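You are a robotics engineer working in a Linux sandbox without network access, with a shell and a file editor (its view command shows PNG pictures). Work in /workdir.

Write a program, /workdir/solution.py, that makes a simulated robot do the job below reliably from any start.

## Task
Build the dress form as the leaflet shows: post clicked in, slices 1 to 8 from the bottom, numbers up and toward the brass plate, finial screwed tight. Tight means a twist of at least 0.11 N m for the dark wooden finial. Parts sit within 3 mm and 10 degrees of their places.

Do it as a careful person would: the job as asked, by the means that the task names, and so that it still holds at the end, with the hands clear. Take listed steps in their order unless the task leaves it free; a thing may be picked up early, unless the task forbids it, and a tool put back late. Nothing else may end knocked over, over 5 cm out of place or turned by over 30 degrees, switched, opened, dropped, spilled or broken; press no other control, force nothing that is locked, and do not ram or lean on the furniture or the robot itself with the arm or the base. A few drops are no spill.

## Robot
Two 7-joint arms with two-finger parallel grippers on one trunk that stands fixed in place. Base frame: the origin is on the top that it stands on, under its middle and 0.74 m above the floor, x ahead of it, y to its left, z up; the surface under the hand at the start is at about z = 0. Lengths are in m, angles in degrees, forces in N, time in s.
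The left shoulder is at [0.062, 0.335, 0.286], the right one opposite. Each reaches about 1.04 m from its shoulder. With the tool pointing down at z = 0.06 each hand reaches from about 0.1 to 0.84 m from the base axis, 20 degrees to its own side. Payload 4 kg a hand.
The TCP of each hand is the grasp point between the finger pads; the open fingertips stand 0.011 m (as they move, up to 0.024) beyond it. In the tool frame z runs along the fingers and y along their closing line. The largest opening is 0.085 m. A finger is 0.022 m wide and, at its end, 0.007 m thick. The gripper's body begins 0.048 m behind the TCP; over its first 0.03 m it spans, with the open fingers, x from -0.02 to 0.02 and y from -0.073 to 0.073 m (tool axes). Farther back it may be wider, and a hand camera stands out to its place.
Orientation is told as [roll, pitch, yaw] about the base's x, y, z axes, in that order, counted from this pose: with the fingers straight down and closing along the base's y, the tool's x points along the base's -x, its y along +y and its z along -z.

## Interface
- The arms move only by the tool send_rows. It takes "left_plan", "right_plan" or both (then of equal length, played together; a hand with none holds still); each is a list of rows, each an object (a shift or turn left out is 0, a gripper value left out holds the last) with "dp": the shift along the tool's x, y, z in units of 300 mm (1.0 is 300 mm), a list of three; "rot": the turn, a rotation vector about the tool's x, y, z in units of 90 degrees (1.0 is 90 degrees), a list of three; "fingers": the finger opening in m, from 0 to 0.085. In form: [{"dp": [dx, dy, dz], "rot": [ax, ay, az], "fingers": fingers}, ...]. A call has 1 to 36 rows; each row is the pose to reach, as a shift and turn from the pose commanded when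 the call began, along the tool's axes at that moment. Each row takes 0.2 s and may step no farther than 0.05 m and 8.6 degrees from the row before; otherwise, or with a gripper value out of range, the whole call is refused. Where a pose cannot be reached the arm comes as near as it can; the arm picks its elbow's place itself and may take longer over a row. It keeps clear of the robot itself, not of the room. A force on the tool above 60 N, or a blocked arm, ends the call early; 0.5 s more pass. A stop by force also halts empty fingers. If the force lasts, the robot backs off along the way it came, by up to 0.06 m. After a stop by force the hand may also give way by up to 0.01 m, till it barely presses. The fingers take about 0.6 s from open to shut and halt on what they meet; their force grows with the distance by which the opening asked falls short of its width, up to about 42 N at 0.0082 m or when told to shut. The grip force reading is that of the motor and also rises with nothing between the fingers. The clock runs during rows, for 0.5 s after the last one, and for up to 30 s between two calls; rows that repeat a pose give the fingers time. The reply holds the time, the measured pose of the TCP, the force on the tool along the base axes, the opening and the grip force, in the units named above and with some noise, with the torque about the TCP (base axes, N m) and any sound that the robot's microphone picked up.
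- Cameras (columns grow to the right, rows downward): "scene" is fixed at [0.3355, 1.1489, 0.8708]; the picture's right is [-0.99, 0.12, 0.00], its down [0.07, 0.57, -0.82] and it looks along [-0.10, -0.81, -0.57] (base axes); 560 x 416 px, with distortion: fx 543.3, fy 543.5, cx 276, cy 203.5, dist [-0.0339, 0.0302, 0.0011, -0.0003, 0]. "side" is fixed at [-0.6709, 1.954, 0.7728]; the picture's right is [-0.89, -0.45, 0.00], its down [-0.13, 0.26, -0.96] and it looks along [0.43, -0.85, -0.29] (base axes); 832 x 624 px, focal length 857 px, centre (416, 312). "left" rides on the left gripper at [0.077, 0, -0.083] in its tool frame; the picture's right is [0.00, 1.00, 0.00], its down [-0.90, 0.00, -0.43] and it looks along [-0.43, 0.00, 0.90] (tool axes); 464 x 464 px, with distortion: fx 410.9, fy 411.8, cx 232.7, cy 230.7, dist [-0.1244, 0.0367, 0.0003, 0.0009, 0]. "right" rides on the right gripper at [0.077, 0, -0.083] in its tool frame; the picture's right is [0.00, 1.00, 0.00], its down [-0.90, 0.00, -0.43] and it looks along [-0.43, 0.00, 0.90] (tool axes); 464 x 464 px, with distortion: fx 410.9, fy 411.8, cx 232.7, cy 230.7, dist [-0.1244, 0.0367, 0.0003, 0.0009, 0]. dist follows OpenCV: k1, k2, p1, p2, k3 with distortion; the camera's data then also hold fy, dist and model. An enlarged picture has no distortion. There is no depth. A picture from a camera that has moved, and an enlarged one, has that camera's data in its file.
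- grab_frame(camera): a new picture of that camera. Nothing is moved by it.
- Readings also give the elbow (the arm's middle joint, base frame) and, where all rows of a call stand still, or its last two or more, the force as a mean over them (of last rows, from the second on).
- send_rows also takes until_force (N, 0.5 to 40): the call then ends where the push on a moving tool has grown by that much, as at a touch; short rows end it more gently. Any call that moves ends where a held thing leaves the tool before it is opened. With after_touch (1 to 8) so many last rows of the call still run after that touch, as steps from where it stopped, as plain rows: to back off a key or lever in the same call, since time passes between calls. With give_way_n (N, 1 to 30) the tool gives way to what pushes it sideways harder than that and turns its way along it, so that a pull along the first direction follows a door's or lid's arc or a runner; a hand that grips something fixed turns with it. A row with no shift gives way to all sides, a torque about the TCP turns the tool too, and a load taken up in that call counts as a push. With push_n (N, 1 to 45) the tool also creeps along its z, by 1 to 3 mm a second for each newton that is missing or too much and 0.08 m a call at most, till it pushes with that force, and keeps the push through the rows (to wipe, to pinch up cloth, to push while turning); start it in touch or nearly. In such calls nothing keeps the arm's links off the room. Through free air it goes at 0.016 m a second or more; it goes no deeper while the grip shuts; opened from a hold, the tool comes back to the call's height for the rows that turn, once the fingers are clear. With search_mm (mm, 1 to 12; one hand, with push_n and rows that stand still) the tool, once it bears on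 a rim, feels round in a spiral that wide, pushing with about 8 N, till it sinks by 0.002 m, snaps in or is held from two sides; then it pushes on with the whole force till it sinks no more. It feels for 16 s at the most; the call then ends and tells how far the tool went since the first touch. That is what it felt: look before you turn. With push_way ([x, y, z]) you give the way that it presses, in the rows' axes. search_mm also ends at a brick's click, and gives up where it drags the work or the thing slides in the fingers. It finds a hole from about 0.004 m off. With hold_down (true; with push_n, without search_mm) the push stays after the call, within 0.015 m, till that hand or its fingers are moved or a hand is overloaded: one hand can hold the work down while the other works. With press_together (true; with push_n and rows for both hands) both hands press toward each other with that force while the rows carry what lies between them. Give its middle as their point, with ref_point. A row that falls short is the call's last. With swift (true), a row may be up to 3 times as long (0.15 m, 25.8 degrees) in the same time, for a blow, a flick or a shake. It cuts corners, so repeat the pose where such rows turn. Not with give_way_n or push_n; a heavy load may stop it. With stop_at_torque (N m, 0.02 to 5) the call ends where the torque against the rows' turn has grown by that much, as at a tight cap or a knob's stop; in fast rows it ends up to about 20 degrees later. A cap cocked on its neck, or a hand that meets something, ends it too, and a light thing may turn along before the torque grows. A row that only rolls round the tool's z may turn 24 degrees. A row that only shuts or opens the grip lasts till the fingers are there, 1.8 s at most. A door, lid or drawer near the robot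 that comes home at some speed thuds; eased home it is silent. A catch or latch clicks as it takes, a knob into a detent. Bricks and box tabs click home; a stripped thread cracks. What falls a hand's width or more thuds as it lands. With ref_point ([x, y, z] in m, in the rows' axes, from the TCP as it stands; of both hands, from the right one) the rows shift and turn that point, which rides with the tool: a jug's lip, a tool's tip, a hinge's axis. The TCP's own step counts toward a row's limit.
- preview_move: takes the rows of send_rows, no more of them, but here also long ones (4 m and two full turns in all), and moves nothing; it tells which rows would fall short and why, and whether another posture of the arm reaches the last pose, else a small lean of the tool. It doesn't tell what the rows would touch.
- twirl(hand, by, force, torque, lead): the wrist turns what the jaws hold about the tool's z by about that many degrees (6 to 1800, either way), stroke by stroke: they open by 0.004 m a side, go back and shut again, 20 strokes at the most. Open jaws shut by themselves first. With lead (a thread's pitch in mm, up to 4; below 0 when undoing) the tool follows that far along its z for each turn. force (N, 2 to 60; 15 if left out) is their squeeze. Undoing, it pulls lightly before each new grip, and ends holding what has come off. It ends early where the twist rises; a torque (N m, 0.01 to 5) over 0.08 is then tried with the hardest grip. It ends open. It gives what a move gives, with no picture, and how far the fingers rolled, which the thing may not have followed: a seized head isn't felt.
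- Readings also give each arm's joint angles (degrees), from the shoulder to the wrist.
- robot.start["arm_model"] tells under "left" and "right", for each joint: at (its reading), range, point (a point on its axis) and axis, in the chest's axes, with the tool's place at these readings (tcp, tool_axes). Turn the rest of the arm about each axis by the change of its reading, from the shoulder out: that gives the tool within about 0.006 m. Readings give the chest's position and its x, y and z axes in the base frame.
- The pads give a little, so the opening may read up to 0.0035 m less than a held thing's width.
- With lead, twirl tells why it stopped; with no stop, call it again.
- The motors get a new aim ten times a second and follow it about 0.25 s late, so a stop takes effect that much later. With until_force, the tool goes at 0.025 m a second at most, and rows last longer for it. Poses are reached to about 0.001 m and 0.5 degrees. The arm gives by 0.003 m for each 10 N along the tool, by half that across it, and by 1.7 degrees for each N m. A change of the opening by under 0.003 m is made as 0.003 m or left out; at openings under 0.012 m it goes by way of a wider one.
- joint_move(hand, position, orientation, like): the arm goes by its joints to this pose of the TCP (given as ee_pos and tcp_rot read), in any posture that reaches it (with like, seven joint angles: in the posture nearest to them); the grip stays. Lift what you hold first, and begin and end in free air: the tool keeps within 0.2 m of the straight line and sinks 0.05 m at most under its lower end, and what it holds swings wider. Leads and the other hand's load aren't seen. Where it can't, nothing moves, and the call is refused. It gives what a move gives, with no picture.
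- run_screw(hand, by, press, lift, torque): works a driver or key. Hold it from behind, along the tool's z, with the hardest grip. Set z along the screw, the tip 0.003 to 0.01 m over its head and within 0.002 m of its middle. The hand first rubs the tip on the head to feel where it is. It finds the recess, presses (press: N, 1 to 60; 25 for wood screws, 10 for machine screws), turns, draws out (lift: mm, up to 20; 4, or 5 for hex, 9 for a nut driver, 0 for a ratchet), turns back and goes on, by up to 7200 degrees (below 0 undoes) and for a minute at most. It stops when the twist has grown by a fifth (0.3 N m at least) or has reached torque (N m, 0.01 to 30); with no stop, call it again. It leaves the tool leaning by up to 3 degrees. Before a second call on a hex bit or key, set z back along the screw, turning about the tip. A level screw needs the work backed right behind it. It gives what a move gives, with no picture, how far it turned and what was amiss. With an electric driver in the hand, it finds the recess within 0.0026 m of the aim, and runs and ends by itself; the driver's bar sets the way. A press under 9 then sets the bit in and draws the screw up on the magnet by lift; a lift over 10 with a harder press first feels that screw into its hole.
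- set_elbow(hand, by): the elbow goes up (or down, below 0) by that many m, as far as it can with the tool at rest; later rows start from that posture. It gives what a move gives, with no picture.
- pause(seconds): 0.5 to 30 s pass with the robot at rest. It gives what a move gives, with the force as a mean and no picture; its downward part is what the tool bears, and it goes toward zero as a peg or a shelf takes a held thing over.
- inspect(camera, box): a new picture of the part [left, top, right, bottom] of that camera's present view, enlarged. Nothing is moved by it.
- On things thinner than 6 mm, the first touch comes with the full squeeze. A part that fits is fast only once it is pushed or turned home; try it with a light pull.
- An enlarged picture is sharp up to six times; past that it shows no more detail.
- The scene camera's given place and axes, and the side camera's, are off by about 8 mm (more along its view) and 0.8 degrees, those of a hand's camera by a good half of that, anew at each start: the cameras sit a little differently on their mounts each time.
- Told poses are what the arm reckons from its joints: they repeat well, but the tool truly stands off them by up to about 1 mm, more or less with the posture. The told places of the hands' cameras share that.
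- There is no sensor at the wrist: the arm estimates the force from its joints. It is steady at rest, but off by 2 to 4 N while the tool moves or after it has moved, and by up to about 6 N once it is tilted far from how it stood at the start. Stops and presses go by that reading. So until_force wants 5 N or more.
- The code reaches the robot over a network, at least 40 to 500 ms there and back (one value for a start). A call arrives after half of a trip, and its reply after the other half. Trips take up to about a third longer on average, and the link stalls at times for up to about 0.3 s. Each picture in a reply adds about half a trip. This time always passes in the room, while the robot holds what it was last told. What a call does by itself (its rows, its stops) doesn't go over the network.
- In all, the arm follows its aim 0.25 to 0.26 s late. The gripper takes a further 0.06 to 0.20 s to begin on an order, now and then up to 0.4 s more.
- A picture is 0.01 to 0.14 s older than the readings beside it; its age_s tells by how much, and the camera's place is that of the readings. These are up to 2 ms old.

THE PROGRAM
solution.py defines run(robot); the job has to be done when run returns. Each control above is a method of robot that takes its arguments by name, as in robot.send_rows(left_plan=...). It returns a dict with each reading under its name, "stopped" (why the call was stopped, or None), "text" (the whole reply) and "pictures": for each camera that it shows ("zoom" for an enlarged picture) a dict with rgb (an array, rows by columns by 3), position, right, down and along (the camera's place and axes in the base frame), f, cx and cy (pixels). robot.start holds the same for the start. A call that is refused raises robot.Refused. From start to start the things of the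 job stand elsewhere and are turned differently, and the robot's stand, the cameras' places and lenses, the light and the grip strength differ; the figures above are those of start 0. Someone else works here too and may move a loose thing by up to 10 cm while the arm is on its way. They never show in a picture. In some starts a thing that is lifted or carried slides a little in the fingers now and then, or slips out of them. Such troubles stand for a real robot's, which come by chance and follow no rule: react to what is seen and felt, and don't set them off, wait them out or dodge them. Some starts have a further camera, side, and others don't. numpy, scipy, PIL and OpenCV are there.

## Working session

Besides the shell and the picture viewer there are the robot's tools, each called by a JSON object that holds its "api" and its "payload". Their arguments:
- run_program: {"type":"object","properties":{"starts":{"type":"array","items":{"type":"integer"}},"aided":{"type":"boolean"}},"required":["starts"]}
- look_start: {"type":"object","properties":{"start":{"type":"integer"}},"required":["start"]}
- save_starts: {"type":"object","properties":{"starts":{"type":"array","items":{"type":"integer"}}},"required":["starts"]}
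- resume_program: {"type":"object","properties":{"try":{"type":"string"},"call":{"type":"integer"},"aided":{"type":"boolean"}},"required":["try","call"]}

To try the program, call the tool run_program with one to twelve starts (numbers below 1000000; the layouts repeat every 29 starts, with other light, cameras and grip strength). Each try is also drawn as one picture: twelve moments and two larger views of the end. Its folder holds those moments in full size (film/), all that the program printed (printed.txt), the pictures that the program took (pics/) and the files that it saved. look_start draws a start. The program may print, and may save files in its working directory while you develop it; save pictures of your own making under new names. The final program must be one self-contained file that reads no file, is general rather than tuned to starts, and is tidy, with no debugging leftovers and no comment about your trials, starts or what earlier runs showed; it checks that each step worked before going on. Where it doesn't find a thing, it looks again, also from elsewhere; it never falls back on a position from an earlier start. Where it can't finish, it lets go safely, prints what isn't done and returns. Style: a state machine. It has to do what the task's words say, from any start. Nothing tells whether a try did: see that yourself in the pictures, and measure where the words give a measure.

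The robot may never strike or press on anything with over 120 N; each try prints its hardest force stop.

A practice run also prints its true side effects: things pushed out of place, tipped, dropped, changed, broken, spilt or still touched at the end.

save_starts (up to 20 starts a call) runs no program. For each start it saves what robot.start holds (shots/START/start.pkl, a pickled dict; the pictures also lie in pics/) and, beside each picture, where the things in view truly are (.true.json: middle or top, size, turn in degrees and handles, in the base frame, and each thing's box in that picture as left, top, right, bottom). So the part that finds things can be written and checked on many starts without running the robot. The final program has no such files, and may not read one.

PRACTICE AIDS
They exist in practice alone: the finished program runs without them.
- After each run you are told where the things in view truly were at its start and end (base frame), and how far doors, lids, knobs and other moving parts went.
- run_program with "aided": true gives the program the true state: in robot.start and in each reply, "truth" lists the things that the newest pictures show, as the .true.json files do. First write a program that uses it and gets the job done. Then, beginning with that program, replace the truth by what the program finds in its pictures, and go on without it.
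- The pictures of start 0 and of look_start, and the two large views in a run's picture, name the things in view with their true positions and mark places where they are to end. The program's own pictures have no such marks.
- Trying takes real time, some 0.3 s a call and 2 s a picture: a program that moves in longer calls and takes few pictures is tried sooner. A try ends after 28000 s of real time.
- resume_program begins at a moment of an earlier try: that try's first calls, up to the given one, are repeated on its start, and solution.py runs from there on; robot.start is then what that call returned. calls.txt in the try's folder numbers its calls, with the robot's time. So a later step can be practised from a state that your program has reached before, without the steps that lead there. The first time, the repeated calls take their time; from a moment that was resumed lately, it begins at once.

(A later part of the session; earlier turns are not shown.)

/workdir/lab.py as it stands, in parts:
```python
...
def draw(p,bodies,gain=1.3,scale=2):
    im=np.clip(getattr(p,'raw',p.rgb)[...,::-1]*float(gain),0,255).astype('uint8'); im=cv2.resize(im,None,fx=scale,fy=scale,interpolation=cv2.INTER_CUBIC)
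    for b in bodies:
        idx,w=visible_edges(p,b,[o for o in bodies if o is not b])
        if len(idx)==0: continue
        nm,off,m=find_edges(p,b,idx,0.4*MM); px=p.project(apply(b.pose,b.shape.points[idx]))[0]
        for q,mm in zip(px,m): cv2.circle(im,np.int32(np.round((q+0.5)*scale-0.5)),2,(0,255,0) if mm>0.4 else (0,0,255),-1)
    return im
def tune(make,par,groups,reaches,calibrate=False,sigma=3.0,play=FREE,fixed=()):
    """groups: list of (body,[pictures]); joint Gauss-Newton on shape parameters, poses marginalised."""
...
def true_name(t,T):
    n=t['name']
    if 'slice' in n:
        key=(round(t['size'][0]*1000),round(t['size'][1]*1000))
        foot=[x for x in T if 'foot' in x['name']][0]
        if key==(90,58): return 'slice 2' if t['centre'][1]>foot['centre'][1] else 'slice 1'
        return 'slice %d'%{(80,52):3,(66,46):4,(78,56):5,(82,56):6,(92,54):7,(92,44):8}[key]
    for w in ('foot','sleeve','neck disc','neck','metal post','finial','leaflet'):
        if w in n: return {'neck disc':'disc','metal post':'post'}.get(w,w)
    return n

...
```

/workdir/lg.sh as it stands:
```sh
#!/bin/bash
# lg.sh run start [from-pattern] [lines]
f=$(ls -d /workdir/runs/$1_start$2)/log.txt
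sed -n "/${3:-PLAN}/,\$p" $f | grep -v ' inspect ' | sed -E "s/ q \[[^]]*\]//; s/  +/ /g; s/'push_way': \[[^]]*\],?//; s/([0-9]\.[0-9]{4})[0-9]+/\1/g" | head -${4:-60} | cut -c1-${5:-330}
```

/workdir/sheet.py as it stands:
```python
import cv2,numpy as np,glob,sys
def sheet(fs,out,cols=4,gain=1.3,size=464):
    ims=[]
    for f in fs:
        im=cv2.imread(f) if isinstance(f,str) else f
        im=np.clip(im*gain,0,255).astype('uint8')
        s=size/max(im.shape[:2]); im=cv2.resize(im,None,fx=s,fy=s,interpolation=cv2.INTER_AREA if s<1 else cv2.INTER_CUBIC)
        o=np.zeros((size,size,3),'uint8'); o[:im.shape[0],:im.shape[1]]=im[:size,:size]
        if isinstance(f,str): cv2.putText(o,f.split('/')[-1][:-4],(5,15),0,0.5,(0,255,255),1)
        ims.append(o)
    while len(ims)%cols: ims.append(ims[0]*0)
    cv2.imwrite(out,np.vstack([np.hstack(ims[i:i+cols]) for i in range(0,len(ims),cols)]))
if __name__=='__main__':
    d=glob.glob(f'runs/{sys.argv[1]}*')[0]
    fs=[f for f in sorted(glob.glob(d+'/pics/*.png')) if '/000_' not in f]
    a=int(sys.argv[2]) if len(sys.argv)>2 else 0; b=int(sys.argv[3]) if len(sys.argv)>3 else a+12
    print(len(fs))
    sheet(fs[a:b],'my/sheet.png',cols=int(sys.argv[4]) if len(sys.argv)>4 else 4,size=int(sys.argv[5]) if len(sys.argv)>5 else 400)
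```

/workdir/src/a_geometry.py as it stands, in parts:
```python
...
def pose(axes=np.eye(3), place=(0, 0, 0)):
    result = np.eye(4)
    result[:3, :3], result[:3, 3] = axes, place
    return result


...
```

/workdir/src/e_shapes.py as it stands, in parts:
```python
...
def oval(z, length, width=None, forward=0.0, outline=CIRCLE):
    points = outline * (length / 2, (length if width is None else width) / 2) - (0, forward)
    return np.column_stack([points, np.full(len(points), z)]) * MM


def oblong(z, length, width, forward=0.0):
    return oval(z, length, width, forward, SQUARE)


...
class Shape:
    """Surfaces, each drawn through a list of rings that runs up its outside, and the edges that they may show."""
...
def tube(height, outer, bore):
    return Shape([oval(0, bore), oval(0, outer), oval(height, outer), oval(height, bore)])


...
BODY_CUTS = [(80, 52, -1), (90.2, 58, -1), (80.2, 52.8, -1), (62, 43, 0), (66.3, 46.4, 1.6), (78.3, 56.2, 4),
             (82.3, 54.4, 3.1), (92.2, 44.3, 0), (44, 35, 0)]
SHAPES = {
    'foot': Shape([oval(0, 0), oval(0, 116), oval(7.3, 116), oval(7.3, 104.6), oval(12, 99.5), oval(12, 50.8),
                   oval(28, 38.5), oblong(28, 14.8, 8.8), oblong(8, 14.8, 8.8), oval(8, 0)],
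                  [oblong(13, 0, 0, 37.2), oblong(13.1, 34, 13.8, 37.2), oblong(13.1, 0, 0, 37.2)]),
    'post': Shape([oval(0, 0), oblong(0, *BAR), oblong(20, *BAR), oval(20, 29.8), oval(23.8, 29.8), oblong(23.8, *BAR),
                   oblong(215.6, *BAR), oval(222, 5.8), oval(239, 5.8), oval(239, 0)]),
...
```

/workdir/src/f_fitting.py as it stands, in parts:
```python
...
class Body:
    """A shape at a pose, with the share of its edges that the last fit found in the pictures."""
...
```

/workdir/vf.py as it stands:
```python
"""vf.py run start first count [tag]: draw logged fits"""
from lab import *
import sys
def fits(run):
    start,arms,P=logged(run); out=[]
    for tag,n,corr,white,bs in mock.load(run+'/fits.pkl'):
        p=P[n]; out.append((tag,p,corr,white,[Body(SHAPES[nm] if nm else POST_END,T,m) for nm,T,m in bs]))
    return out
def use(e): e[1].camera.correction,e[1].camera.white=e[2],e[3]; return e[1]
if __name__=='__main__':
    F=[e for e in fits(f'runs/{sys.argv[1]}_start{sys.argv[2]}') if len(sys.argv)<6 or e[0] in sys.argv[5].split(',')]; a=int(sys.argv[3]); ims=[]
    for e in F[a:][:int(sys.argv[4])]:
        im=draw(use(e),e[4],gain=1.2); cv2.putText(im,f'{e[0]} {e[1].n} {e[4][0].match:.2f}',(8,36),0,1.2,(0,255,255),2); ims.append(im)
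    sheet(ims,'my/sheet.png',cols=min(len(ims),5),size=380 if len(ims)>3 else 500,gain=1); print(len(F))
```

{"api": "run_program", "payload": {"starts": [142,144,133,127,121,116]}}

```text
start 142: the program ran to its end; ended at 941 s after 463 calls; force stops 0; side effects: none; picture: runs/017_start142/film.png
truly, at the start (base frame, m): dress form foot middle [0.316, -0.081, 0.014], turned -179.0 degrees; long dark sleeve middle [0.473, 0.262, 0.026], turned -19.0 degrees; dress form slice middle [0.254, -0.413, 0.017], turned 144.0 degrees; dress form slice middle [0.361, 0.208, 0.017], turned 90.0 degrees; dress form slice middle [0.241, 0.057, 0.017], turned 32.0 degrees; dress form slice middle [0.361, -0.242, 0.017], turned -100.0 degrees; dress form slice middle [0.265, 0.167, 0.017], turned 15.0 degrees; dress form slice middle [0.39, -0.357, 0.017], turned -67.0 degrees; dress form slice middle [0.411, 0.06, 0.017], turned 115.0 degrees; dress form slice middle [0.27, -0.242, 0.017], turned -84.0 degrees; short pale neck middle [0.487, -0.406, 0.017], turned -41.0 degrees; brass neck disc middle [0.462, -0.162, 0.008], turned 70.0 degrees; flat metal post middle [0.45, 0.205, 0.132], turned -90.0 degrees; dark wooden finial middle [0.477, -0.292, 0.022], turned -55.0 degrees; post board middle [0.358, 0.145, 0.016], turned -90.0 degrees; dress form leaflet middle [0.615, -0.106, 0.133], turned -91.0 degrees
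truly, at the end (base frame, m): dress form foot middle [0.316, -0.082, 0.014], turned 180.0 degrees; long dark sleeve middle [0.315, -0.081, 0.05], turned -60.0 degrees; dress form slice middle [0.316, -0.083, 0.077], turned 179.0 degrees; dress form slice middle [0.316, -0.083, 0.095], turned -179.0 degrees; dress form slice middle [0.316, -0.083, 0.113], turned 178.0 degrees; dress form slice middle [0.315, -0.08, 0.131], turned -179.0 degrees; dress form slice middle [0.315, -0.077, 0.149], turned -180.0 degrees; dress form slice middle [0.315, -0.077, 0.166], turned -179.0 degrees; dress form slice middle [0.316, -0.079, 0.184], turned -179.0 degrees; dress form slice middle [0.315, -0.082, 0.202], turned -180.0 degrees; short pale neck middle [0.316, -0.082, 0.22], turned 20.0 degrees; brass neck disc middle [0.316, -0.083, 0.233], turned 23.0 degrees; flat metal post middle [0.316, -0.082, 0.128], turned 0.0 degrees; dark wooden finial middle [0.501, -0.257, 0.017], turned 31.0 degrees
slice 2: the fingers did not get hold of it
finial: the right arm was stopped on its way
finial: there is no way to take it
finial: there is no way to take it
finial: there is no way to take it
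finial: there is no way to take it
finial: there is no way to take it
finial: there is no way to take it
finial: there is no way to take it
finial: there is no way to take it
Not done: finial, tightening the finial

start 144: the program ran to its end; ended at 1276 s after 522 calls; force stops 0; side effects: none; picture: runs/017_start144/film.png
truly, at the start (base frame, m): dress form foot middle [0.254, -0.079, 0.014], turned 172.0 degrees; long dark sleeve middle [0.373, 0.042, 0.026], turned 82.0 degrees; dress form slice middle [0.18, -0.393, 0.017], turned -140.0 degrees; dress form slice middle [0.293, 0.256, 0.017], turned -103.0 degrees; dress form slice middle [0.263, 0.073, 0.017], turned -86.0 degrees; dress form slice middle [0.31, -0.231, 0.017], turned -101.0 degrees; dress form slice middle [0.166, 0.169, 0.014], turned -94.0 degrees; dress form slice middle [0.32, -0.346, 0.017], turned -154.0 degrees; dress form slice middle [0.359, 0.115, 0.017], turned -172.0 degrees; dress form slice middle [0.23, -0.235, 0.017], turned -82.0 degrees; short pale neck middle [0.415, -0.418, 0.017], turned 151.0 degrees; brass neck disc middle [0.426, -0.367, 0.012], turned 166.0 degrees; flat metal post middle [0.454, 0.211, 0.01], turned 1.0 degrees; dark wooden finial middle [0.422, -0.264, 0.022], turned -134.0 degrees; dress form leaflet middle [0.577, -0.045, 0.133], turned -91.0 degrees; post board middle [0.308, 0.145, 0.016], turned -90.0 degrees
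truly, at the end (base frame, m): dress form foot middle [0.253, -0.078, 0.014], turned 170.0 degrees; long dark sleeve middle [0.252, -0.078, 0.05], turned 173.0 degrees; dress form slice middle [0.252, -0.079, 0.077], turned 171.0 degrees; dress form slice middle [0.252, -0.079, 0.095], turned 170.0 degrees; dress form slice middle [0.253, -0.079, 0.113], turned 170.0 degrees; dress form slice middle [0.252, -0.077, 0.131], turned 170.0 degrees; dress form slice middle [0.254, -0.074, 0.149], turned 170.0 degrees; dress form slice middle [0.254, -0.074, 0.167], turned 170.0 degrees; dress form slice middle [0.254, -0.075, 0.185], turned 171.0 degrees; dress form slice middle [0.252, -0.078, 0.203], turned 170.0 degrees; short pale neck middle [0.253, -0.078, 0.221], turned 122.0 degrees; brass neck disc middle [0.253, -0.079, 0.234], turned 135.0 degrees; flat metal post middle [0.253, -0.078, 0.128], turned 171.0 degrees; dark wooden finial middle [0.253, -0.078, 0.255], turned -120.0 degrees
slice 3: the fingers did not get hold of it
The dress form is built.

start 133: the program ran to its end; ended at 1428 s after 605 calls; force stops 0; side effects: none; picture: runs/017_start133/film.png
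truly, at the start (base frame, m): dress form foot middle [0.325, -0.028, 0.014], turned -85.0 degrees; long dark sleeve middle [0.512, 0.18, 0.022], turned -97.0 degrees; dress form slice middle [0.255, -0.34, 0.017], turned 89.0 degrees; dress form slice middle [0.361, 0.258, 0.017], turned 90.0 degrees; dress form slice middle [0.271, 0.133, 0.017], turned -82.0 degrees; dress form slice middle [0.37, -0.167, 0.017], turned -8.0 degrees; dress form slice middle [0.266, 0.258, 0.017], turned -96.0 degrees; dress form slice middle [0.365, -0.32, 0.017], turned 81.0 degrees; dress form slice middle [0.359, 0.132, 0.017], turned -86.0 degrees; dress form slice middle [0.237, -0.178, 0.017], turned 146.0 degrees; short pale neck middle [0.463, -0.399, 0.014], turned -157.0 degrees; brass neck disc middle [0.494, -0.245, 0.01], turned 163.0 degrees; flat metal post middle [0.503, 0.043, 0.01], turned -7.0 degrees; dark wooden finial middle [0.474, -0.149, 0.022], turned 33.0 degrees; post board middle [0.358, 0.195, 0.016], turned -90.0 degrees; dress form leaflet middle [0.623, -0.03, 0.133], turned -90.0 degrees
truly, at the end (base frame, m): dress form foot middle [0.326, -0.028, 0.014], turned -89.0 degrees; long dark sleeve middle [0.327, -0.029, 0.05], turned 27.0 degrees; dress form slice middle [0.327, -0.029, 0.077], turned -89.0 degrees; dress form slice middle [0.328, -0.028, 0.095], turned -89.0 degrees; dress form slice middle [0.328, -0.028, 0.113], turned -88.0 degrees; dress form slice middle [0.325, -0.028, 0.131], turned -88.0 degrees; dress form slice middle [0.323, -0.028, 0.149], turned -88.0 degrees; dress form slice middle [0.323, -0.028, 0.167], turned -89.0 degrees; dress form slice middle [0.324, -0.028, 0.185], turned -88.0 degrees; dress form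 slice middle [0.327, -0.028, 0.203], turned -90.0 degrees; short pale neck middle [0.328, -0.028, 0.221], turned 148.0 degrees; brass neck disc middle [0.326, -0.029, 0.234], turned 172.0 degrees; flat metal post middle [0.326, -0.028, 0.128], turned -89.0 degrees; dark wooden finial middle [0.326, -0.028, 0.255], turned 31.0 degrees
post: it is not seen in the fingers
post: it is not seen in the fingers
slice 7: it slipped out of the fingers
neck: it does not go down the post
neck: it does not go down the post
The dress form is built.

start 127: the program ran to its end; ended at 1113 s after 586 calls; force stops 0; side effects: none; picture: runs/017_start127/film.png
truly, at the start (base frame, m): dress form foot middle [0.308, -0.034, 0.014], turned -180.0 degrees; long dark sleeve middle [0.435, 0.048, 0.022], turned -95.0 degrees; dress form slice middle [0.256, -0.37, 0.017], turned -1.0 degrees; dress form slice middle [0.357, 0.246, 0.017], turned 20.0 degrees; dress form slice middle [0.242, 0.126, 0.017], turned 180.0 degrees; dress form slice middle [0.362, -0.217, 0.017], turned -98.0 degrees; dress form slice middle [0.238, 0.248, 0.017], turned -151.0 degrees; dress form slice middle [0.372, -0.342, 0.017], turned 84.0 degrees; dress form slice middle [0.359, 0.132, 0.017], turned -86.0 degrees; dress form slice middle [0.275, -0.194, 0.017], turned 79.0 degrees; short pale neck middle [0.482, -0.254, 0.017], turned 91.0 degrees; brass neck disc middle [0.5, -0.387, 0.01], turned -120.0 degrees; flat metal post middle [0.466, 0.18, 0.015], turned -144.0 degrees; dark wooden finial middle [0.503, -0.212, 0.014], turned -5.0 degrees; dress form leaflet middle [0.623, -0.03, 0.133], turned -90.0 degrees; post board middle [0.358, 0.195, 0.016],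 turned -90.0 degrees
truly, at the end (base frame, m): dress form foot middle [0.306, -0.035, 0.014], turned -180.0 degrees; long dark sleeve middle [0.305, -0.035, 0.05], turned -44.0 degrees; dress form slice middle [0.306, -0.035, 0.077], turned 179.0 degrees; dress form slice middle [0.307, -0.036, 0.095], turned -179.0 degrees; dress form slice middle [0.307, -0.036, 0.113], turned -179.0 degrees; dress form slice middle [0.306, -0.033, 0.131], turned -179.0 degrees; dress form slice middle [0.306, -0.031, 0.149], turned -179.0 degrees; dress form slice middle [0.306, -0.031, 0.167], turned -180.0 degrees; dress form slice middle [0.306, -0.032, 0.185], turned -179.0 degrees; dress form slice middle [0.307, -0.035, 0.203], turned -180.0 degrees; short pale neck middle [0.479, -0.259, 0.017], turned 86.0 degrees; brass neck disc middle [0.51, -0.388, 0.008], turned -125.0 degrees; flat metal post middle [0.306, -0.035, 0.128], turned 1.0 degrees; dark wooden finial middle [0.513, -0.213, 0.014], turned -4.0 degrees
slice 1: it does not go down the post
neck: it does not lie where it did
neck: the form is not seen where it stood
neck: the form is not seen where it stood
neck: the form is not seen where it stood
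neck: the form is not seen where it stood
neck: the form is not seen where it stood
neck: the form is not seen where it stood
neck: the form is not seen where it stood
neck: the form is not seen where it stood
Not done: neck, disc, finial, tightening the finial

start 121: the program ran to its end; ended at 493 s after 211 calls; force stops 0; side effects: none; picture: runs/017_start121/film.png
truly, at the start (base frame, m): dress form foot middle [0.235, 0.016, 0.014], turned 15.0 degrees; long dark sleeve middle [0.491, 0.154, 0.026], turned -90.0 degrees; dress form slice middle [0.271, -0.267, 0.017], turned -90.0 degrees; dress form slice middle [0.368, 0.307, 0.017], turned 92.0 degrees; dress form slice middle [0.248, 0.186, 0.017], turned -163.0 degrees; dress form slice middle [0.412, -0.124, 0.017], turned -87.0 degrees; dress form slice middle [0.27, 0.346, 0.017], turned 110.0 degrees; dress form slice middle [0.378, -0.284, 0.017], turned 38.0 degrees; dress form slice middle [0.384, 0.197, 0.017], turned -112.0 degrees; dress form slice middle [0.248, -0.128, 0.017], turned 41.0 degrees; short pale neck middle [0.499, -0.277, 0.013], turned 162.0 degrees; brass neck disc middle [0.448, -0.205, 0.012], turned 90.0 degrees; flat metal post middle [0.447, 0.362, 0.015], turned 162.0 degrees; dark wooden finial middle [0.497, -0.168, 0.015], turned 1.0 degrees; dress form leaflet middle [0.628, 0.01, 0.133], turned -90.0 degrees; post board middle [0.367, 0.244, 0.016], turned -88.0 degrees
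truly, at the end (base frame, m): dress form foot middle [0.235, 0.016, 0.014], turned 15.0 degrees; long dark sleeve middle [0.491, 0.154, 0.026], turned -90.0 degrees; dress form slice middle [0.271, -0.267, 0.017], turned -90.0 degrees; dress form slice middle [0.368, 0.307, 0.017], turned 92.0 degrees; dress form slice middle [0.248, 0.186, 0.017], turned -163.0 degrees; dress form slice middle [0.412, -0.124, 0.017], turned -87.0 degrees; dress form slice middle [0.27, 0.346, 0.017], turned 110.0 degrees; dress form slice middle [0.378, -0.284, 0.017], turned 38.0 degrees; dress form slice middle [0.384, 0.197, 0.017], turned -112.0 degrees; dress form slice middle [0.248, -0.128, 0.017], turned 41.0 degrees; short pale neck middle [0.499, -0.277, 0.013], turned 162.0 degrees; brass neck disc middle [0.448, -0.205, 0.012], turned 90.0 degrees; flat metal post middle [0.438, 0.382, 0.011], turned 62.0 degrees; dark wooden finial middle [0.497, -0.168, 0.015], turned 1.0 degrees
post: it is not seen in the fingers
post: it is not seen in the fingers
post: it is not seen in the fingers
post: it is not seen in the fingers
post: it is not seen in the fingers
post: it is not seen in the fingers
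post: it is not seen in the fingers
post: it slipped out of the fingers
post: it is not seen in the fingers
Not done: post, sleeve, slice 1, slice 2, slice 3, slice 4, slice 5, slice 6, slice 7, slice 8, neck, disc, finial, tightening the finial

start 116: the program ran to its end; ended at 1180 s after 430 calls; force stops 0; side effects: none; picture: runs/017_start116/film.png
truly, at the start (base frame, m): dress form foot middle [0.239, -0.011, 0.014], turned -92.0 degrees; long dark sleeve middle [0.415, 0.346, 0.015], turned -174.0 degrees; dress form slice middle [0.271, -0.317, 0.017], turned -90.0 degrees; dress form slice middle [0.361, 0.257, 0.017], turned 90.0 degrees; dress form slice middle [0.263, 0.17, 0.017], turned 79.0 degrees; dress form slice middle [0.35, -0.167, 0.017], turned 15.0 degrees; dress form slice middle [0.24, 0.309, 0.017], turned -10.0 degrees; dress form slice middle [0.366, -0.318, 0.017], turned 82.0 degrees; dress form slice middle [0.359, 0.132, 0.017], turned -86.0 degrees; dress form slice middle [0.222, -0.207, 0.016], turned 168.0 degrees; short pale neck middle [0.337, -0.442, 0.009], turned -109.0 degrees; brass neck disc middle [0.449, -0.225, 0.012], turned -140.0 degrees; flat metal post middle [0.438, 0.09, 0.017], turned -90.0 degrees; dark wooden finial middle [0.441, -0.156, 0.022], turned 83.0 degrees; dress form leaflet middle [0.619, -0.076, 0.133], turned -87.0 degrees; finial board middle [0.358, -0.255, 0.009], turned -90.0 degrees
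truly, at the end (base frame, m): dress form foot middle [0.242, -0.011, 0.014], turned -98.0 degrees; long dark sleeve middle [0.242, -0.012, 0.05], turned 37.0 degrees; dress form slice middle [0.243, -0.012, 0.077], turned -99.0 degrees; dress form slice middle [0.243, -0.011, 0.095], turned -96.0 degrees; dress form slice middle [0.243, -0.012, 0.113], turned -97.0 degrees; dress form slice middle [0.24, -0.011, 0.131], turned -97.0 degrees; dress form slice middle [0.237, -0.011, 0.149], turned -98.0 degrees; dress form slice middle [0.237, -0.011, 0.167], turned -97.0 degrees; dress form slice middle [0.239, -0.01, 0.185], turned -97.0 degrees; dress form slice middle [0.241, -0.012, 0.203], turned -97.0 degrees; short pale neck middle [0.242, -0.012, 0.221], turned -146.0 degrees; brass neck disc middle [0.241, -0.011, 0.234], turned 170.0 degrees; flat metal post middle [0.242, -0.011, 0.128], turned 82.0 degrees; dark wooden finial middle [0.242, -0.011, 0.255], turned -134.0 degrees
slice 3: the fingers did not get hold of it
finial: the form is not seen where it stood
The dress form is built.
```

```bash
cd /workdir && python3 sm.py 017
```

```text
121(L5) po:l95/170R po:hand0.0[0,0,0,0,0,0] !78 post it is not seen in the fingers; po:hand0.0[0,0,0,0,0,0] po:l-95/172R po:hand0.02[-8,0,1,0,0,0] !93 post it is not seen in the fingers; po:hand0.01[-8,0,0,0,0,0] po:l-85/184R po:hand0.08[-4,0,-2,0,-1,0] !108 post it is not seen in the fingers; po:hand0.08[-4,0,-2,0,-1,0] po:l85/186R po:hand0.07[-4,0,1,0,1,0] !123 post it is not seen in the fingers; po:hand0.07[-4,0,1,0,0,0] po:l95/186R po:hand0.0[0,0,0,0,0,0] !138 post it is not seen in the fingers; po:hand0.0[0,0,0,0,0,0] po:l-95/186R po:hand0.0[0,0,0,0,0,0] !153 post it is not seen in the fingers; po:hand0.0[0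,0,0,0,0,0] po:l-105/199R po:hand0.15[-5,0,-1,0,-1,0] !168 post it is not seen in the fingers; po:hand0.14[-5,0,-2,0,-2,0] po:l-85/210R po:<the held thing left the tool> !183 post it slipped out of the fingers; po:l105/189R po:hand0.01[8,0,2,0,0,0] !197 post it is not seen in the fingers; | Not done: post, sleeve, slice 1, slice 2
142(L26) po:hand0.65[0,0,-5,0,0,0] snap32 s1:hand0.84[4,-1,-3,0,0,1] s1:hand0.79[1,1,-4,3,-2,2] s1:block s1:block s1:block s1:block !171 slice 2 the fingers did not get hold of it; s3:hand0.77[5,0,5,-1,-1,-1] s4:r-35/172 s4:top0.71[-3,-2,0] s6:top0.73[-3,-2,0] s7:hand0.82[2,-2,3,6,0,1] s8:hand0.82[0,0,6,0,-3,-3] di:hand0.89[1,0,1,-1,7,0] di:block fi:<the held thing left the tool> !412 finial the right arm was stopped on its way; !420 finial there is no way to take it; !426 finial there is no way to take it; !432 finial there is no way to take it; !438 finial there is no way to take it; !444 finial there is no way to take it; !450 finial there is no way to take it; !456 finial there is no way to take it; !462 finial there is no way to take it; | Not done: finial, tightening the finial
127(L11) po:block snap25 sl:top0.71[-3,1,0] s1:r-35/178R s1:hand0.81[5,-1,-4,-2,0,3] s1:block s1:jamme s1:jamme s1:jamme !173 slice 1 it does not go down the post; s1:l-15/180R s1:hand0.84[5,-1,-5,-1,0,6] s1:block s1:block ref s4:r-30/155 s7:jamme s7:hand0.91[0,0,0,0,-5,0] s7:seat0.76[-3,0,0,0,0,0] s8:jamme !417 neck it does not lie where it did; ne:top0.35[0,0,0] !437 neck the form is not seen where it stood; ne:top0.37[0,1,0] !457 neck the form is not seen where it stood; ne:top0.28[0,1,0] !477 neck the form is not seen where it stood; ne:top0.33[-2,1,0] !497 neck the form is not seen where it stood; ne:top0.3[-2,-1,0] !517 neck the form is not seen where it stood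; ne:top0.34[0,-2,0] !537 neck the form is not seen where it stood; ne:top0.28[1,-1,0] !555 neck the form is not seen where it stood; ne:top0.25[1,0,0] !573 neck the form is not seen where it stood; | Not done: neck, disc, finial, tightening
116(L0) po:hand0.66[4,0,-1,0,-1,0] snap25 sl:top0.75[3,-1,0] s1:block s1:block s3:r0/185R !180 slice 3 the fingers did not get hold of it; s3:l-40/171 fi:top0.39[-1,0,0] !383 finial the form is not seen where it stood; tw1000 tw600 tw300 tw70* tw1* | The dress form is built.
144(L28) po:l-95/208R po:hand0.46[1,0,-1,-1,0,0] snap32 s1:hand0.82[4,0,-4,1,0,2] s1:block s1:block s1:block s1:block s1:block s1:block s1:jamme !250 slice 3 the fingers did not get hold of it; s3:r0/151R s5:r-10/275R s7:hand0.88[2,-2,3,6,0,1] fi:block tw840 tw600 tw300 tw119* tw1* | The dress form is built.
133(L17) po:l-90/171R po:hand0.04[-8,0,-1,-1,0,0] !82 post it is not seen in the fingers; po:hand0.04[-9,0,1,1,0,0] po:l85/181R po:hand0.28[3,0,-2,-1,0,0] !99 post it is not seen in the fingers; po:hand0.29[3,0,-2,-1,0,0] po:l-85/192R po:hand0.54[0,1,1,0,0,0] po:hand0.54[1,-1,-2,-1,0,0] snap39 s1:block s1:block s1:block s1:block s1:block s1:block s3:r-25/186R s7:<the held thing left the tool> !366 slice 7 it slipped out of the fingers; s7:hand0.85[2,-1,3,6,0,1] s8:seat0.58[0,1,3,1,-1,0] ne:jamme ne:jamme ne:jamme !441 neck it does not go down the post; ne:hand0.79[0,0,-4,0,0,0] ne:jamme ne:jamme ne:jamme !480 neck it does not go down the post; di:block fi:l-55/338R fi:hand0.75[-1,0,4,0,0,0] tw940 tw600 tw300 tw37* tw2* | The dress form is built.
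```

```bash
cd /workdir && export OMP_NUM_THREADS=1 OPENBLAS_NUM_THREADS=1 && cat lab.py | head -50; cat > vg.py <<'E'
"""vg.py run:start:tag:name:k ... : draw the k-th logged fit with this tag of that part"""
from vf import *
import functools
@functools.lru_cache(None)
def F(run,st): return fits(f'runs/{run}_start{st}')
def pick(spec):
    run,st,tag,name,k=spec.split(':'); name={'s%d'%i:'slice %d'%i for i in range(1,9)}.get(name,name)
    L=F(run,st); out=[]; cur=None
    for e in L:
        nm=next((n for n,s in SHAPES.items() if s is e[4][0].shape),'post')
        if e[0]=='look': cur=nm
        if e[0]==tag and (cur if tag=='top' else nm)==name: out.append(e)
    return out[int(k)]
if __name__=='__main__':
    ims=[]
    for spec in sys.argv[1:]:
        e=pick(spec); im=draw(use(e),e[4],gain=1.2); cv2.putText(im,f'{spec[4:]} {e[4][0].match:.2f}',(8,36),0,1.1,(0,255,255),2); ims.append(im)
    sheet(ims,'my/sheet.png',cols=min(len(ims),4),size=400 if len(ims)>3 else 500,gain=1)
E
python3 vg.py 017:144:look:s1:0 017:144:hand:s1:0 017:144:hand:s1:2 017:133:hand:s1:2 017:127:top:neck:0 017:127:top:s8:0 017:116:top:finial:0 017:133:hand:neck:4
```

```text
"""Offline helpers: load the sources and logged pictures."""
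import glob, types, pickle, mock, cv2, numpy as np
exec(compile(''.join(open(f).read() for f in sorted(glob.glob('/workdir/src/[a-z]_*.py'))),'src_all','exec'))
np.set_printoptions(precision=4, suppress=True, linewidth=200)
from sheet import sheet
def logged(path):
    L=mock.load(path+'/log.pkl'); start=L[0][2]
    link=Link(types.SimpleNamespace(start=start)); arms={h:Arm(link,h) for h in('left','right')}
    out=[]; tag=None
    for i,(n,k,r) in enumerate(L):
        if n=='note': tag=r[0]
        elif n=='inspect':
            z=r['pictures']['zoom']
            if np.ndim(z['rgb'])<3: z['rgb']=cv2.imdecode(z['rgb'],1)
            a=arms[k['camera']]; p=Picture(r['pictures']['zoom'],a.camera,a.opening); p.tag=tag; p.raw=np.asarray(r['pictures']['zoom']['rgb']); p.n=len(out); out.append(p)
        elif 'left_ee_pos' in r: link.readings=r
    return start,arms,out
def draw(p,bodies,gain=1.3,scale=2):
    im=np.clip(getattr(p,'raw',p.rgb)[...,::-1]*float(gain),0,255).astype('uint8'); im=cv2.resize(im,None,fx=scale,fy=scale,interpolation=cv2.INTER_CUBIC)
    for b in bodies:
        idx,w=visible_edges(p,b,[o for o in bodies if o is not b])
        if len(idx)==0: continue
        nm,off,m=find_edges(p,b,idx,0.4*MM); px=p.project(apply(b.pose,b.shape.points[idx]))[0]
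        for q,mm in zip(px,m): cv2.circle(im,np.int32(np.round((q+0.5)*scale-0.5)),2,(0,255,0) if mm>0.4 else (0,0,255),-1)
    return im
def tune(make,par,groups,reaches,calibrate=False,sigma=3.0,play=FREE,fixed=()):
    """groups: list of (body,[pictures]); joint Gauss-Newton on shape parameters, poses marginalised."""
    names=[n for n in par if n not in fixed]; par=dict(par)
    for reach in reaches:
        S=make(**par); D=[(make(**{**par,n:par[n]-1e-4}),) for n in names]
        D=[(d[0].points-S.points)/-1e-4 if len(d[0].points)==len(S.points) else None for d in D]
        if any(d is None for d in D):
            par={k:(v if k in fixed else v+np.random.uniform(-.01,.01)) for k,v in par.items()}; continue
        H=np.eye(len(names))/sigma**2; g=np.zeros(len(names))
        for body,pics in groups:
            body.shape=S; fit(body,pics,play,(max(reach,1),reach,reach))
            cams=list({p.camera for p in pics}) if calibrate else []
            N=6*(1+len(pics)+len(cams)); st=1/np.concatenate([play]+[JITTER]*len(pics)+[MOUNT]*len(cams))**2
            R=[];E=[];M=[]
            for j,p in enumerate(pics):
                idx,w=visible_edges(p,body)
                if len(idx)<4: continue
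                nm,off,m=find_edges(p,body,idx,reach*MM*1.3)
                rel=inverse(p.frame)@body.pose; loc=apply(rel,S.points[idx])
                pull=np.column_stack([nm,-(nm*loc[:,:2]).sum(1)/loc[:,2]]); bp=pull@rel[:3,:3]
                row=np.zeros((len(idx),N+len(names)))
                row[:,:6]=np.hstack([bp,np.radians(np.cross(S.points[idx],bp))])
                cj=-np.hstack([pull,np.radians(np.cross(loc,pull))]); row[:,6+6*j:12+6*j]=cj
                if calibrate: c=6*(1+len(pics)+cams.index(p.camera)); row[:,c:c+6]=cj
                for k,d in enumerate(D): row[:,N+k]=(d[idx]*bp).sum(1)
```

View /workdir/my/sheet.png

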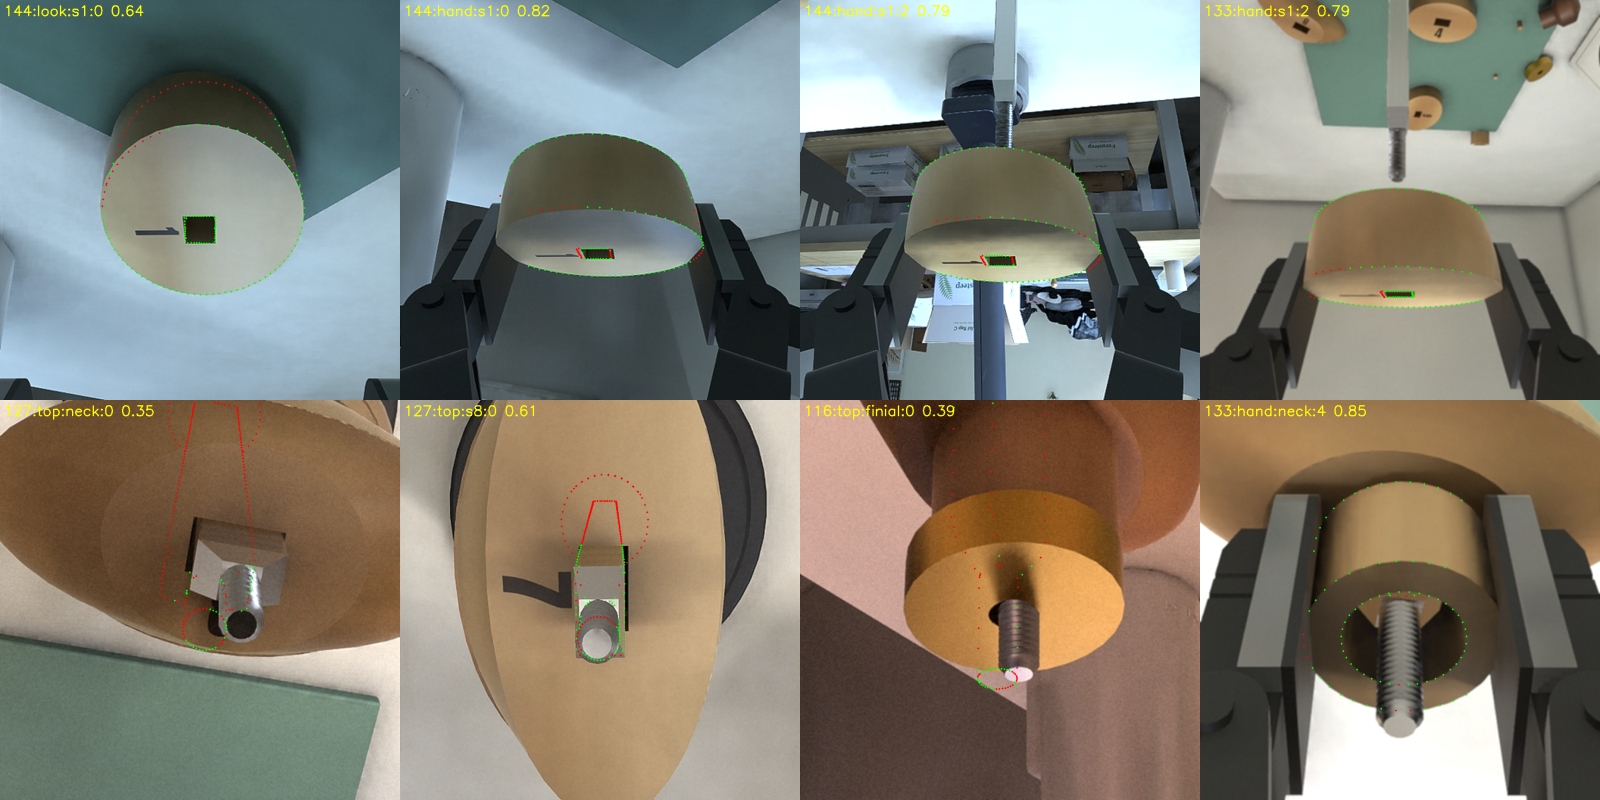

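```bash
cd /workdir && export OMP_NUM_THREADS=1 OPENBLAS_NUM_THREADS=1 && sed -n 50,70p lab.py; cat > t18.py <<'E'
from vg import *
runs=[('017',s) for s in ('144','133','116','142','127')]+[('014','19')]
def entries(name,tags):
    for run,st in runs:
        for e in F(run,st):
            if e[0] in tags and e[4][0].shape is SHAPES[name]: yield e
import copy
def groups(name,tags):
    out=[]
    for e in entries(name,tags):
        p=copy.copy(e[1]); p.camera=copy.copy(p.camera); p.camera.correction,p.camera.white=e[2],e[3]
        out.append((Body(e[4][0].shape,e[4][0].pose.copy()),[p]))
    return out
for n in range(1,9):
    (a,b,c),(d,e,f)=BODY_CUTS[n-1:n+1]
    def make(a,b,c,d,e,f,h,sx,sy): return Shape([oblong(0,sx,sy),oval(0,a,b,c),oval(h,d,e,f),oblong(h,sx,sy)])
    G=groups(f'slice {n}',('look','seated'))+groups(f'slice {n}',('hand',))[::3]
    par=dict(a=a+(5 if n==1 else 0),b=b+(2 if n==1 else 0),c=c,d=d,e=e,f=f,h=17.9,sx=15.2,sy=9)
    o=tune(make,par,G,(2,1.2,.7,.5) if n==1 else (.8,.5,.4),fixed=('h',),play=(.003,.003,.001,1.5,1.5,5))
    print(n,len(G),{k:round(v,1) for k,v in o.items()},np.round(np.mean([g[0].match for g in G]),2))
for name,(h,D,d) in dict(sleeve=(36.2,30.1,17.6),neck=(18.1,28.2,17.6),disc=(8,32.1,7.2)).items():
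    G=groups(name,('look','seated'))+groups(name,('hand',))[::3]
    o=tune(lambda h,D,d: tube(h,D,d),dict(h=h,D=round(D),d=d),G,(.8,.5,.4),fixed=('D',),play=(.003,.003,.003,3,3,5))
    print(name,len(G),{k:round(v,2) for k,v in o.items()},np.round(np.mean([g[0].match for g in G]),2))
E
time python3 t18.py 2>&1 | cut -c1-220 | tail -30
```

```text
                for k,d in enumerate(D): row[:,N+k]=(d[idx]*bp).sum(1)
                R.append(row);E.append(off*loc[:,2]/p.focal);M.append(m*w)
            R=np.vstack(R);E=np.concatenate(E);M=np.concatenate(M)
            tr=M/(1+(E/(reach*MM))**2)/EDGE_NOISE**2
            A=(R.T*tr)@R; b=R.T@(tr*E); A[:N,:N]+=np.diag(st)
            K=np.linalg.solve(A[:N,:N],np.column_stack([A[:N,N:],b[:N]]))
            H+=A[N:,N:]-A[N:,:N]@K[:,:-1]; g+=b[N:]-A[N:,:N]@K[:,-1]
        step=np.linalg.solve(H,g); sd=np.sqrt(np.diag(np.linalg.inv(H)))
        for n,s in zip(names,step): par[n]+=s
    print(' '.join(f'{n}={par[n]:.2f}({s:.2f})' for n,s in zip(names,sd)),'match',np.round([b.match for b,_ in groups],2))
    return par
def true_name(t,T):
    n=t['name']
    if 'slice' in n:
        key=(round(t['size'][0]*1000),round(t['size'][1]*1000))
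        foot=[x for x in T if 'foot' in x['name']][0]
        if key==(90,58): return 'slice 2' if t['centre'][1]>foot['centre'][1] else 'slice 1'
        return 'slice %d'%{(80,52):3,(66,46):4,(78,56):5,(82,56):6,(92,54):7,(92,44):8}[key]
    for w in ('foot','sleeve','neck disc','neck','metal post','finial','leaflet'):
        if w in n: return {'neck disc':'disc','metal post':'post'}.get(w,w)
    return n
a=87.05(0.32) b=54.73(0.12) c=-0.08(0.06) d=90.91(0.34) e=58.51(0.13) f=-1.05(0.03) sx=15.03(0.12) sy=9.29(0.05) match [0.88 0.82 0.9  0.8  0.9  0.82 0.9  0.82 0.9  0.88 0.86 0.87 0.82 0.88 0.79 0.89 0.86 0.85 0.51 0.83 
1 32 {'a': np.float64(87.1), 'b': np.float64(54.7), 'c': np.float64(-0.1), 'd': np.float64(90.9), 'e': np.float64(58.5), 'f': np.float64(-1.1), 'h': 17.9, 'sx': np.float64(15.0), 'sy': np.float64(9.3)} 0.85
a=91.49(0.45) b=58.81(0.16) c=-0.98(0.07) d=80.79(0.47) e=52.78(0.15) f=-1.04(0.04) sx=14.98(0.17) sy=9.32(0.06) match [0.91 0.77 0.89 0.7  0.91 0.77 0.9  0.91 0.77 0.89 0.78 0.88 0.72 0.9  0.82 0.87 0.86 0.88 0.85]
2 19 {'a': np.float64(91.5), 'b': np.float64(58.8), 'c': np.float64(-1.0), 'd': np.float64(80.8), 'e': np.float64(52.8), 'f': np.float64(-1.0), 'h': 17.9, 'sx': np.float64(15.0), 'sy': np.float64(9.3)} 0.84
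a=79.07(0.25) b=51.45(0.10) c=-1.05(0.06) d=61.50(0.20) e=42.50(0.09) f=-0.00(0.03) sx=14.75(0.09) sy=9.04(0.04) match [0.9  0.91 0.86 0.76 0.9  0.83 0.68 0.91 0.89 0.72 0.88 0.7  0.9  0.75 0.87 0.7  0.86 0.85 0.86 0.85 
3 24 {'a': np.float64(79.1), 'b': np.float64(51.5), 'c': np.float64(-1.0), 'd': np.float64(61.5), 'e': np.float64(42.5), 'f': np.float64(-0.0), 'h': 17.9, 'sx': np.float64(14.8), 'sy': np.float64(9.0)} 0.83
a=62.22(0.30) b=42.79(0.14) c=0.01(0.07) d=65.95(0.22) e=45.97(0.13) f=1.53(0.03) sx=15.02(0.10) sy=9.19(0.05) match [0.91 0.73 0.91 0.74 0.91 0.74 0.91 0.7  0.91 0.76 0.89 0.69 0.88 0.84 0.86 0.86 0.86 0.89]
4 18 {'a': np.float64(62.2), 'b': np.float64(42.8), 'c': np.float64(0.0), 'd': np.float64(66.0), 'e': np.float64(46.0), 'f': np.float64(1.5), 'h': 17.9, 'sx': np.float64(15.0), 'sy': np.float64(9.2)} 0.83
a=65.91(0.26) b=45.89(0.14) c=1.62(0.06) d=77.87(0.22) e=55.88(0.14) f=4.03(0.03) sx=14.97(0.08) sy=9.19(0.05) match [0.9  0.89 0.8  0.91 0.74 0.88 0.76 0.9  0.75 0.9  0.81 0.87 0.72 0.84 0.85 0.82 0.84 0.84 0.89 0.84]
5 20 {'a': np.float64(65.9), 'b': np.float64(45.9), 'c': np.float64(1.6), 'd': np.float64(77.9), 'e': np.float64(55.9), 'f': np.float64(4.0), 'h': 17.9, 'sx': np.float64(15.0), 'sy': np.float64(9.2)} 0.84
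a=78.08(0.40) b=55.99(0.16) c=3.98(0.07) d=81.95(0.46) e=54.00(0.16) f=2.99(0.04) sx=14.82(0.16) sy=9.12(0.06) match [0.92 0.81 0.91 0.77 0.91 0.79 0.92 0.77 0.93 0.78 0.91 0.74 0.91 0.87 0.89 0.9  0.9  0.88]
6 18 {'a': np.float64(78.1), 'b': np.float64(56.0), 'c': np.float64(4.0), 'd': np.float64(81.9), 'e': np.float64(54.0), 'f': np.float64(3.0), 'h': 17.9, 'sx': np.float64(14.8), 'sy': np.float64(9.1)} 0.86
a=83.55(0.26) b=54.96(0.12) c=2.95(0.05) d=92.91(0.25) e=44.74(0.10) f=-0.04(0.02) sx=15.02(0.08) sy=9.25(0.04) match [0.91 0.71 0.88 0.88 0.68 0.91 0.7  0.9  0.71 0.89 0.71 0.9  0.75 0.87 0.85 0.86 0.84 0.88 0.89 0.86]
7 20 {'a': np.float64(83.6), 'b': np.float64(55.0), 'c': np.float64(3.0), 'd': np.float64(92.9), 'e': np.float64(44.7), 'f': np.float64(-0.0), 'h': 17.9, 'sx': np.float64(15.0), 'sy': np.float64(9.3)} 0.83
a=91.96(0.21) b=43.85(0.09) c=-0.01(0.04) d=43.77(0.13) e=34.00(0.09) f=-0.02(0.03) sx=14.82(0.06) sy=9.11(0.04) match [0.84 0.65 0.77 0.58 0.79 0.65 0.82 0.57 0.84 0.68 0.87 0.61 0.66 0.74 0.79 0.83 0.7  0.62 0.79]
8 19 {'a': np.float64(92.0), 'b': np.float64(43.8), 'c': np.float64(-0.0), 'd': np.float64(43.8), 'e': np.float64(34.0), 'f': np.float64(-0.0), 'h': 17.9, 'sx': np.float64(14.8), 'sy': np.float64(9.1)} 0.73
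h=36.15(0.05) d=17.34(0.09) match [0.9  0.84 0.81 0.81 0.89 0.8  0.91 0.78 0.92 0.81 0.89 0.8  0.88 0.87 0.87 0.89 0.89 0.89]
sleeve 18 {'h': np.float64(36.15), 'D': 30, 'd': np.float64(17.34)} 0.86
h=18.04(0.06) d=17.41(0.02) match [0.91 0.7  0.88 0.87 0.75 0.83 0.9  0.85 0.91 0.73 0.38 0.91 0.91 0.92 0.91 0.92 0.92 0.92 0.92 0.89 0.71 0.84 0.87 0.77 0.84 0.78 0.75 0.76 0.86 0.85 0.85 0.87 0.85 0.88 0.86 0.89 0.86 
neck 39 {'h': np.float64(18.04), 'D': 28, 'd': np.float64(17.41)} 0.84
h=8.16(0.15) d=7.26(0.04) match [0.91 0.83 0.92 0.88 0.9  0.82 0.86 0.81 0.9  0.83 0.88 0.89 0.9  0.86 0.85 0.9 ]
disc 16 {'h': np.float64(8.16), 'D': 32, 'd': np.float64(7.26)} 0.87
real	0m12.183s
user	0m10.216s
sys	0m1.963s
```

```bash
cd /workdir && ./lg.sh 017 133 'PLAN neck' 26 170 | grep -v STATE; for s in 142 144 116; do grep -B6 'TROUBLE slice . the fingers' runs/017_start$s/log.txt | grep -v STATE | sed -E "s/ q \[[^]]*\]//; s/  +/ /g" | cut -c1-150| grep -v inspect; grep -B14 'TROUBLE slice . the fingers' runs/017_start$s/log.txt | grep -E '^(look|PLAN)'; done
```

```text
PLAN neck right lean 0 cost 17 rest None [-0. 0. 22.9286] 0.0442
 427 send_ r 930.3 [0.3403, -0.4127, 0.6597] [-0.2, 54.9, -180.0] F [-0.3, -0.8, -3.1] w 0.044 0.1 
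 428 joint l 933.3 [0.4467, 0.2104, 0.4818] [-0.5, -27.4, -38.6] F [0.5, 1.3, 0.3] w 0.0527 0.0 dq 1 
 429 joint l 936.1 [0.3394, 0.4003, 0.6597] [0.0, -55.0, 0.0] F [1.4, 1.5, 0.3] w 0.0527 0.0 dq 1 
 430 joint r 939.2 [0.4934, -0.4658, 0.3923] [-28.2, 10.7, 130.3] F [-0.7, -1.7, -2.4] w 0.044 0.0 dq 0 
 431 joint r 942.9 [0.4616, -0.4185, 0.0957] [-0.3, -21.8, 89.0] F [-0.1, -2.7, -3.1] w 0.044 0.1 dq 1 
look 0.87 [-0.6631 1.5458 -0.0434] [-0.26 0.2016 0.0782] tilt 21
 433 send_ r 944.6 [0.4618, -0.4113, 0.0665] [0.1, -21.5, 88.9] F [0.6, -2.9, -1.3] w 0.044 0.1 
 434 send_ r 946.9 [0.4618, -0.404, 0.0266] [0.1, -21.5, 88.9] F [0.1, -2.5, -0.8] w 0.044 0.2 {'until_force': 7.0} 
 435 send_ r 948.8 [0.4612, -0.4044, 0.0273] [0.1, -21.5, 88.9] F [0.0, -1.4, -0.7] w 0.028 45.2 
 436 send_ r 951.1 [0.4613, -0.4042, 0.0971] [0.1, -21.4, 88.9] F [-0.9, -2.3, -2.4] w 0.028 45.7 
in hand 0.88 [-0.4046 0.3956 -0.0463] [ 0.4084 -0.2646 0.0007]
 438 joint r 955.9 [0.5038, -0.1294, 0.4295] [-9.4, 22.9, 170.9] F [0.1, -1.1, -4.4] w 0.0272 42.8 dq 5 
 439 joint r 957.8 [0.2948, -0.0358, 0.2901] [-0.5, 0.2, -165.3] F [-1.4, -1.9, 0.5] w 0.0267 41.3 dq 4 
in hand 0.86 [-0.0531 0.8289 -2.3296] [-0.3546 1.0843 0.09 ]
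top 0.69 [ 0.723 -0.838 0.0268]
 442 send_ r 959.9 [0.3272, -0.0275, 0.2874] [0.0, -0.9, -165.3] F [0.2, -1.2, -0.9] w 0.0267 41.6 
in hand 0.86 [ 0.3115 -0.4772 -0.5719] [ 0.1019 0.0348 -0.0528]
 444 send_ r 961.8 [0.3267, -0.0279, 0.2701] [0.0, -0.8, -165.3] F [-0.9, -1.6, 0.4] w 0.0267 41.7 
 445 send_ r 966.9 [0.3267, -0.0277, 0.2374] [0.0, -0.8, -165.3] F [0.0, -0.5, -0.6] w 0.0267 41.1 {'until_force': 7.0} 
 446 send_ r 968.3 [0.327, -0.0278, 0.2355] [0.0, -0.8, -165.3] F [-1.2, -1.0, 0.5] w 0.0267 41.5 {'until_force': 7.0} ["stopped in row 2 (right hand): the force on the t
jammed at [ 0.3269 -0.0286 0.2155]
 172 send_ r 378.9 [0.3601, 0.1894, 0.0676] [0.0, -40.2, 89.9] F [2.0, -0.6, 1.0] w 0.0747 0.1 
 173 send_ r 381.3 [0.3602, 0.2031, 0.0296] [0.1, -40.2, 89.8] F [2.6, -1.2, 0.7] w 0.0747 0.0 {'until_force': 7.0} 
 174 send_ r 382.6 [0.3603, 0.2032, 0.0312] [0.1, -40.3, 89.8] F [2.7, -1.1, 2.8] w 0.0467 0.1 
 175 send_ r 384.0 [0.3603, 0.2031, 0.03] [0.1, -40.3, 89.8] F [1.8, -0.8, 0.1] w 0.0747 0.2 
 176 send_ r 385.5 [0.3604, 0.1787, 0.0955] [0.0, -40.3, 89.8] F [3.5, -0.8, 0.8] w 0.0747 0.0 
TROUBLE slice 2 the fingers did not get hold of it
PLAN slice 2 right lean -40 cost 79 rest None [-2.9033  1.     21.9892] 0.074
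look 0.88 [ 0.4496 -2.959   0.    ] [ 0.      0.     -0.1813] tilt 0
 251 send_ r 552.4 [0.262, 0.0904, 0.0688] [0.1, -40.0, -86.6] F [0.0, -0.5, 0.0] w 0.0694 0.0 
 252 send_ r 554.8 [0.2624, 0.077, 0.0305] [0.1, -40.0, -86.5] F [1.1, 0.9, -1.5] w 0.0694 0.0 {'until_force': 7.0} 
 253 send_ r 556.0 [0.2624, 0.0778, 0.0322] [0.0, -39.9, -86.5] F [0.8, 1.6, 1.0] w 0.0397 0.1 
 254 send_ r 557.4 [0.2622, 0.0772, 0.0307] [0.0, -39.9, -86.5] F [0.4, -0.1, -1.0] w 0.0685 0.0 
 255 send_ r 558.8 [0.2604, 0.1007, 0.0965] [0.0, -39.8, -86.4] F [-0.9, -0.3, -2.2] w 0.0685 0.1 
TROUBLE slice 3 the fingers did not get hold of it
look 0.86 [0.6849 1.5193 0.    ] [0.     0.     0.0245] tilt 0
 181 send_ r 458.0 [0.2632, 0.171, 0.0685] [-0.1, 0.1, -101.2] F [-0.6, -1.0, -0.1] w 0.0699 0.1 
 182 send_ r 460.8 [0.2633, 0.1706, 0.0281] [-0.1, 0.1, -101.2] F [1.2, 0.0, 0.9] w 0.0699 0.2 {'until_force': 7.0} 
 183 send_ r 462.4 [0.2639, 0.1715, 0.0305] [0.0, 0.2, -101.3] F [0.8, 0.6, 2.9] w 0.0391 0.5 
 184 send_ r 464.0 [0.263, 0.1709, 0.0283] [0.0, 0.2, -101.3] F [-0.2, -0.1, -0.1] w 0.0692 0.0 
 185 send_ r 465.7 [0.2636, 0.1707, 0.0985] [0.0, 0.2, -101.3] F [-0.8, -0.6, 0.3] w 0.0692 0.1 
TROUBLE slice 3 the fingers did not get hold of it
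PLAN slice 3 right lean 0 cost 185 rest [ 0.5005 -0.4533  0.    ] [ 0.     1.    19.974] 0.0688
look 0.84 [1.4606 1.1555 0.    ] [0.     0.     0.3253] tilt 0
```

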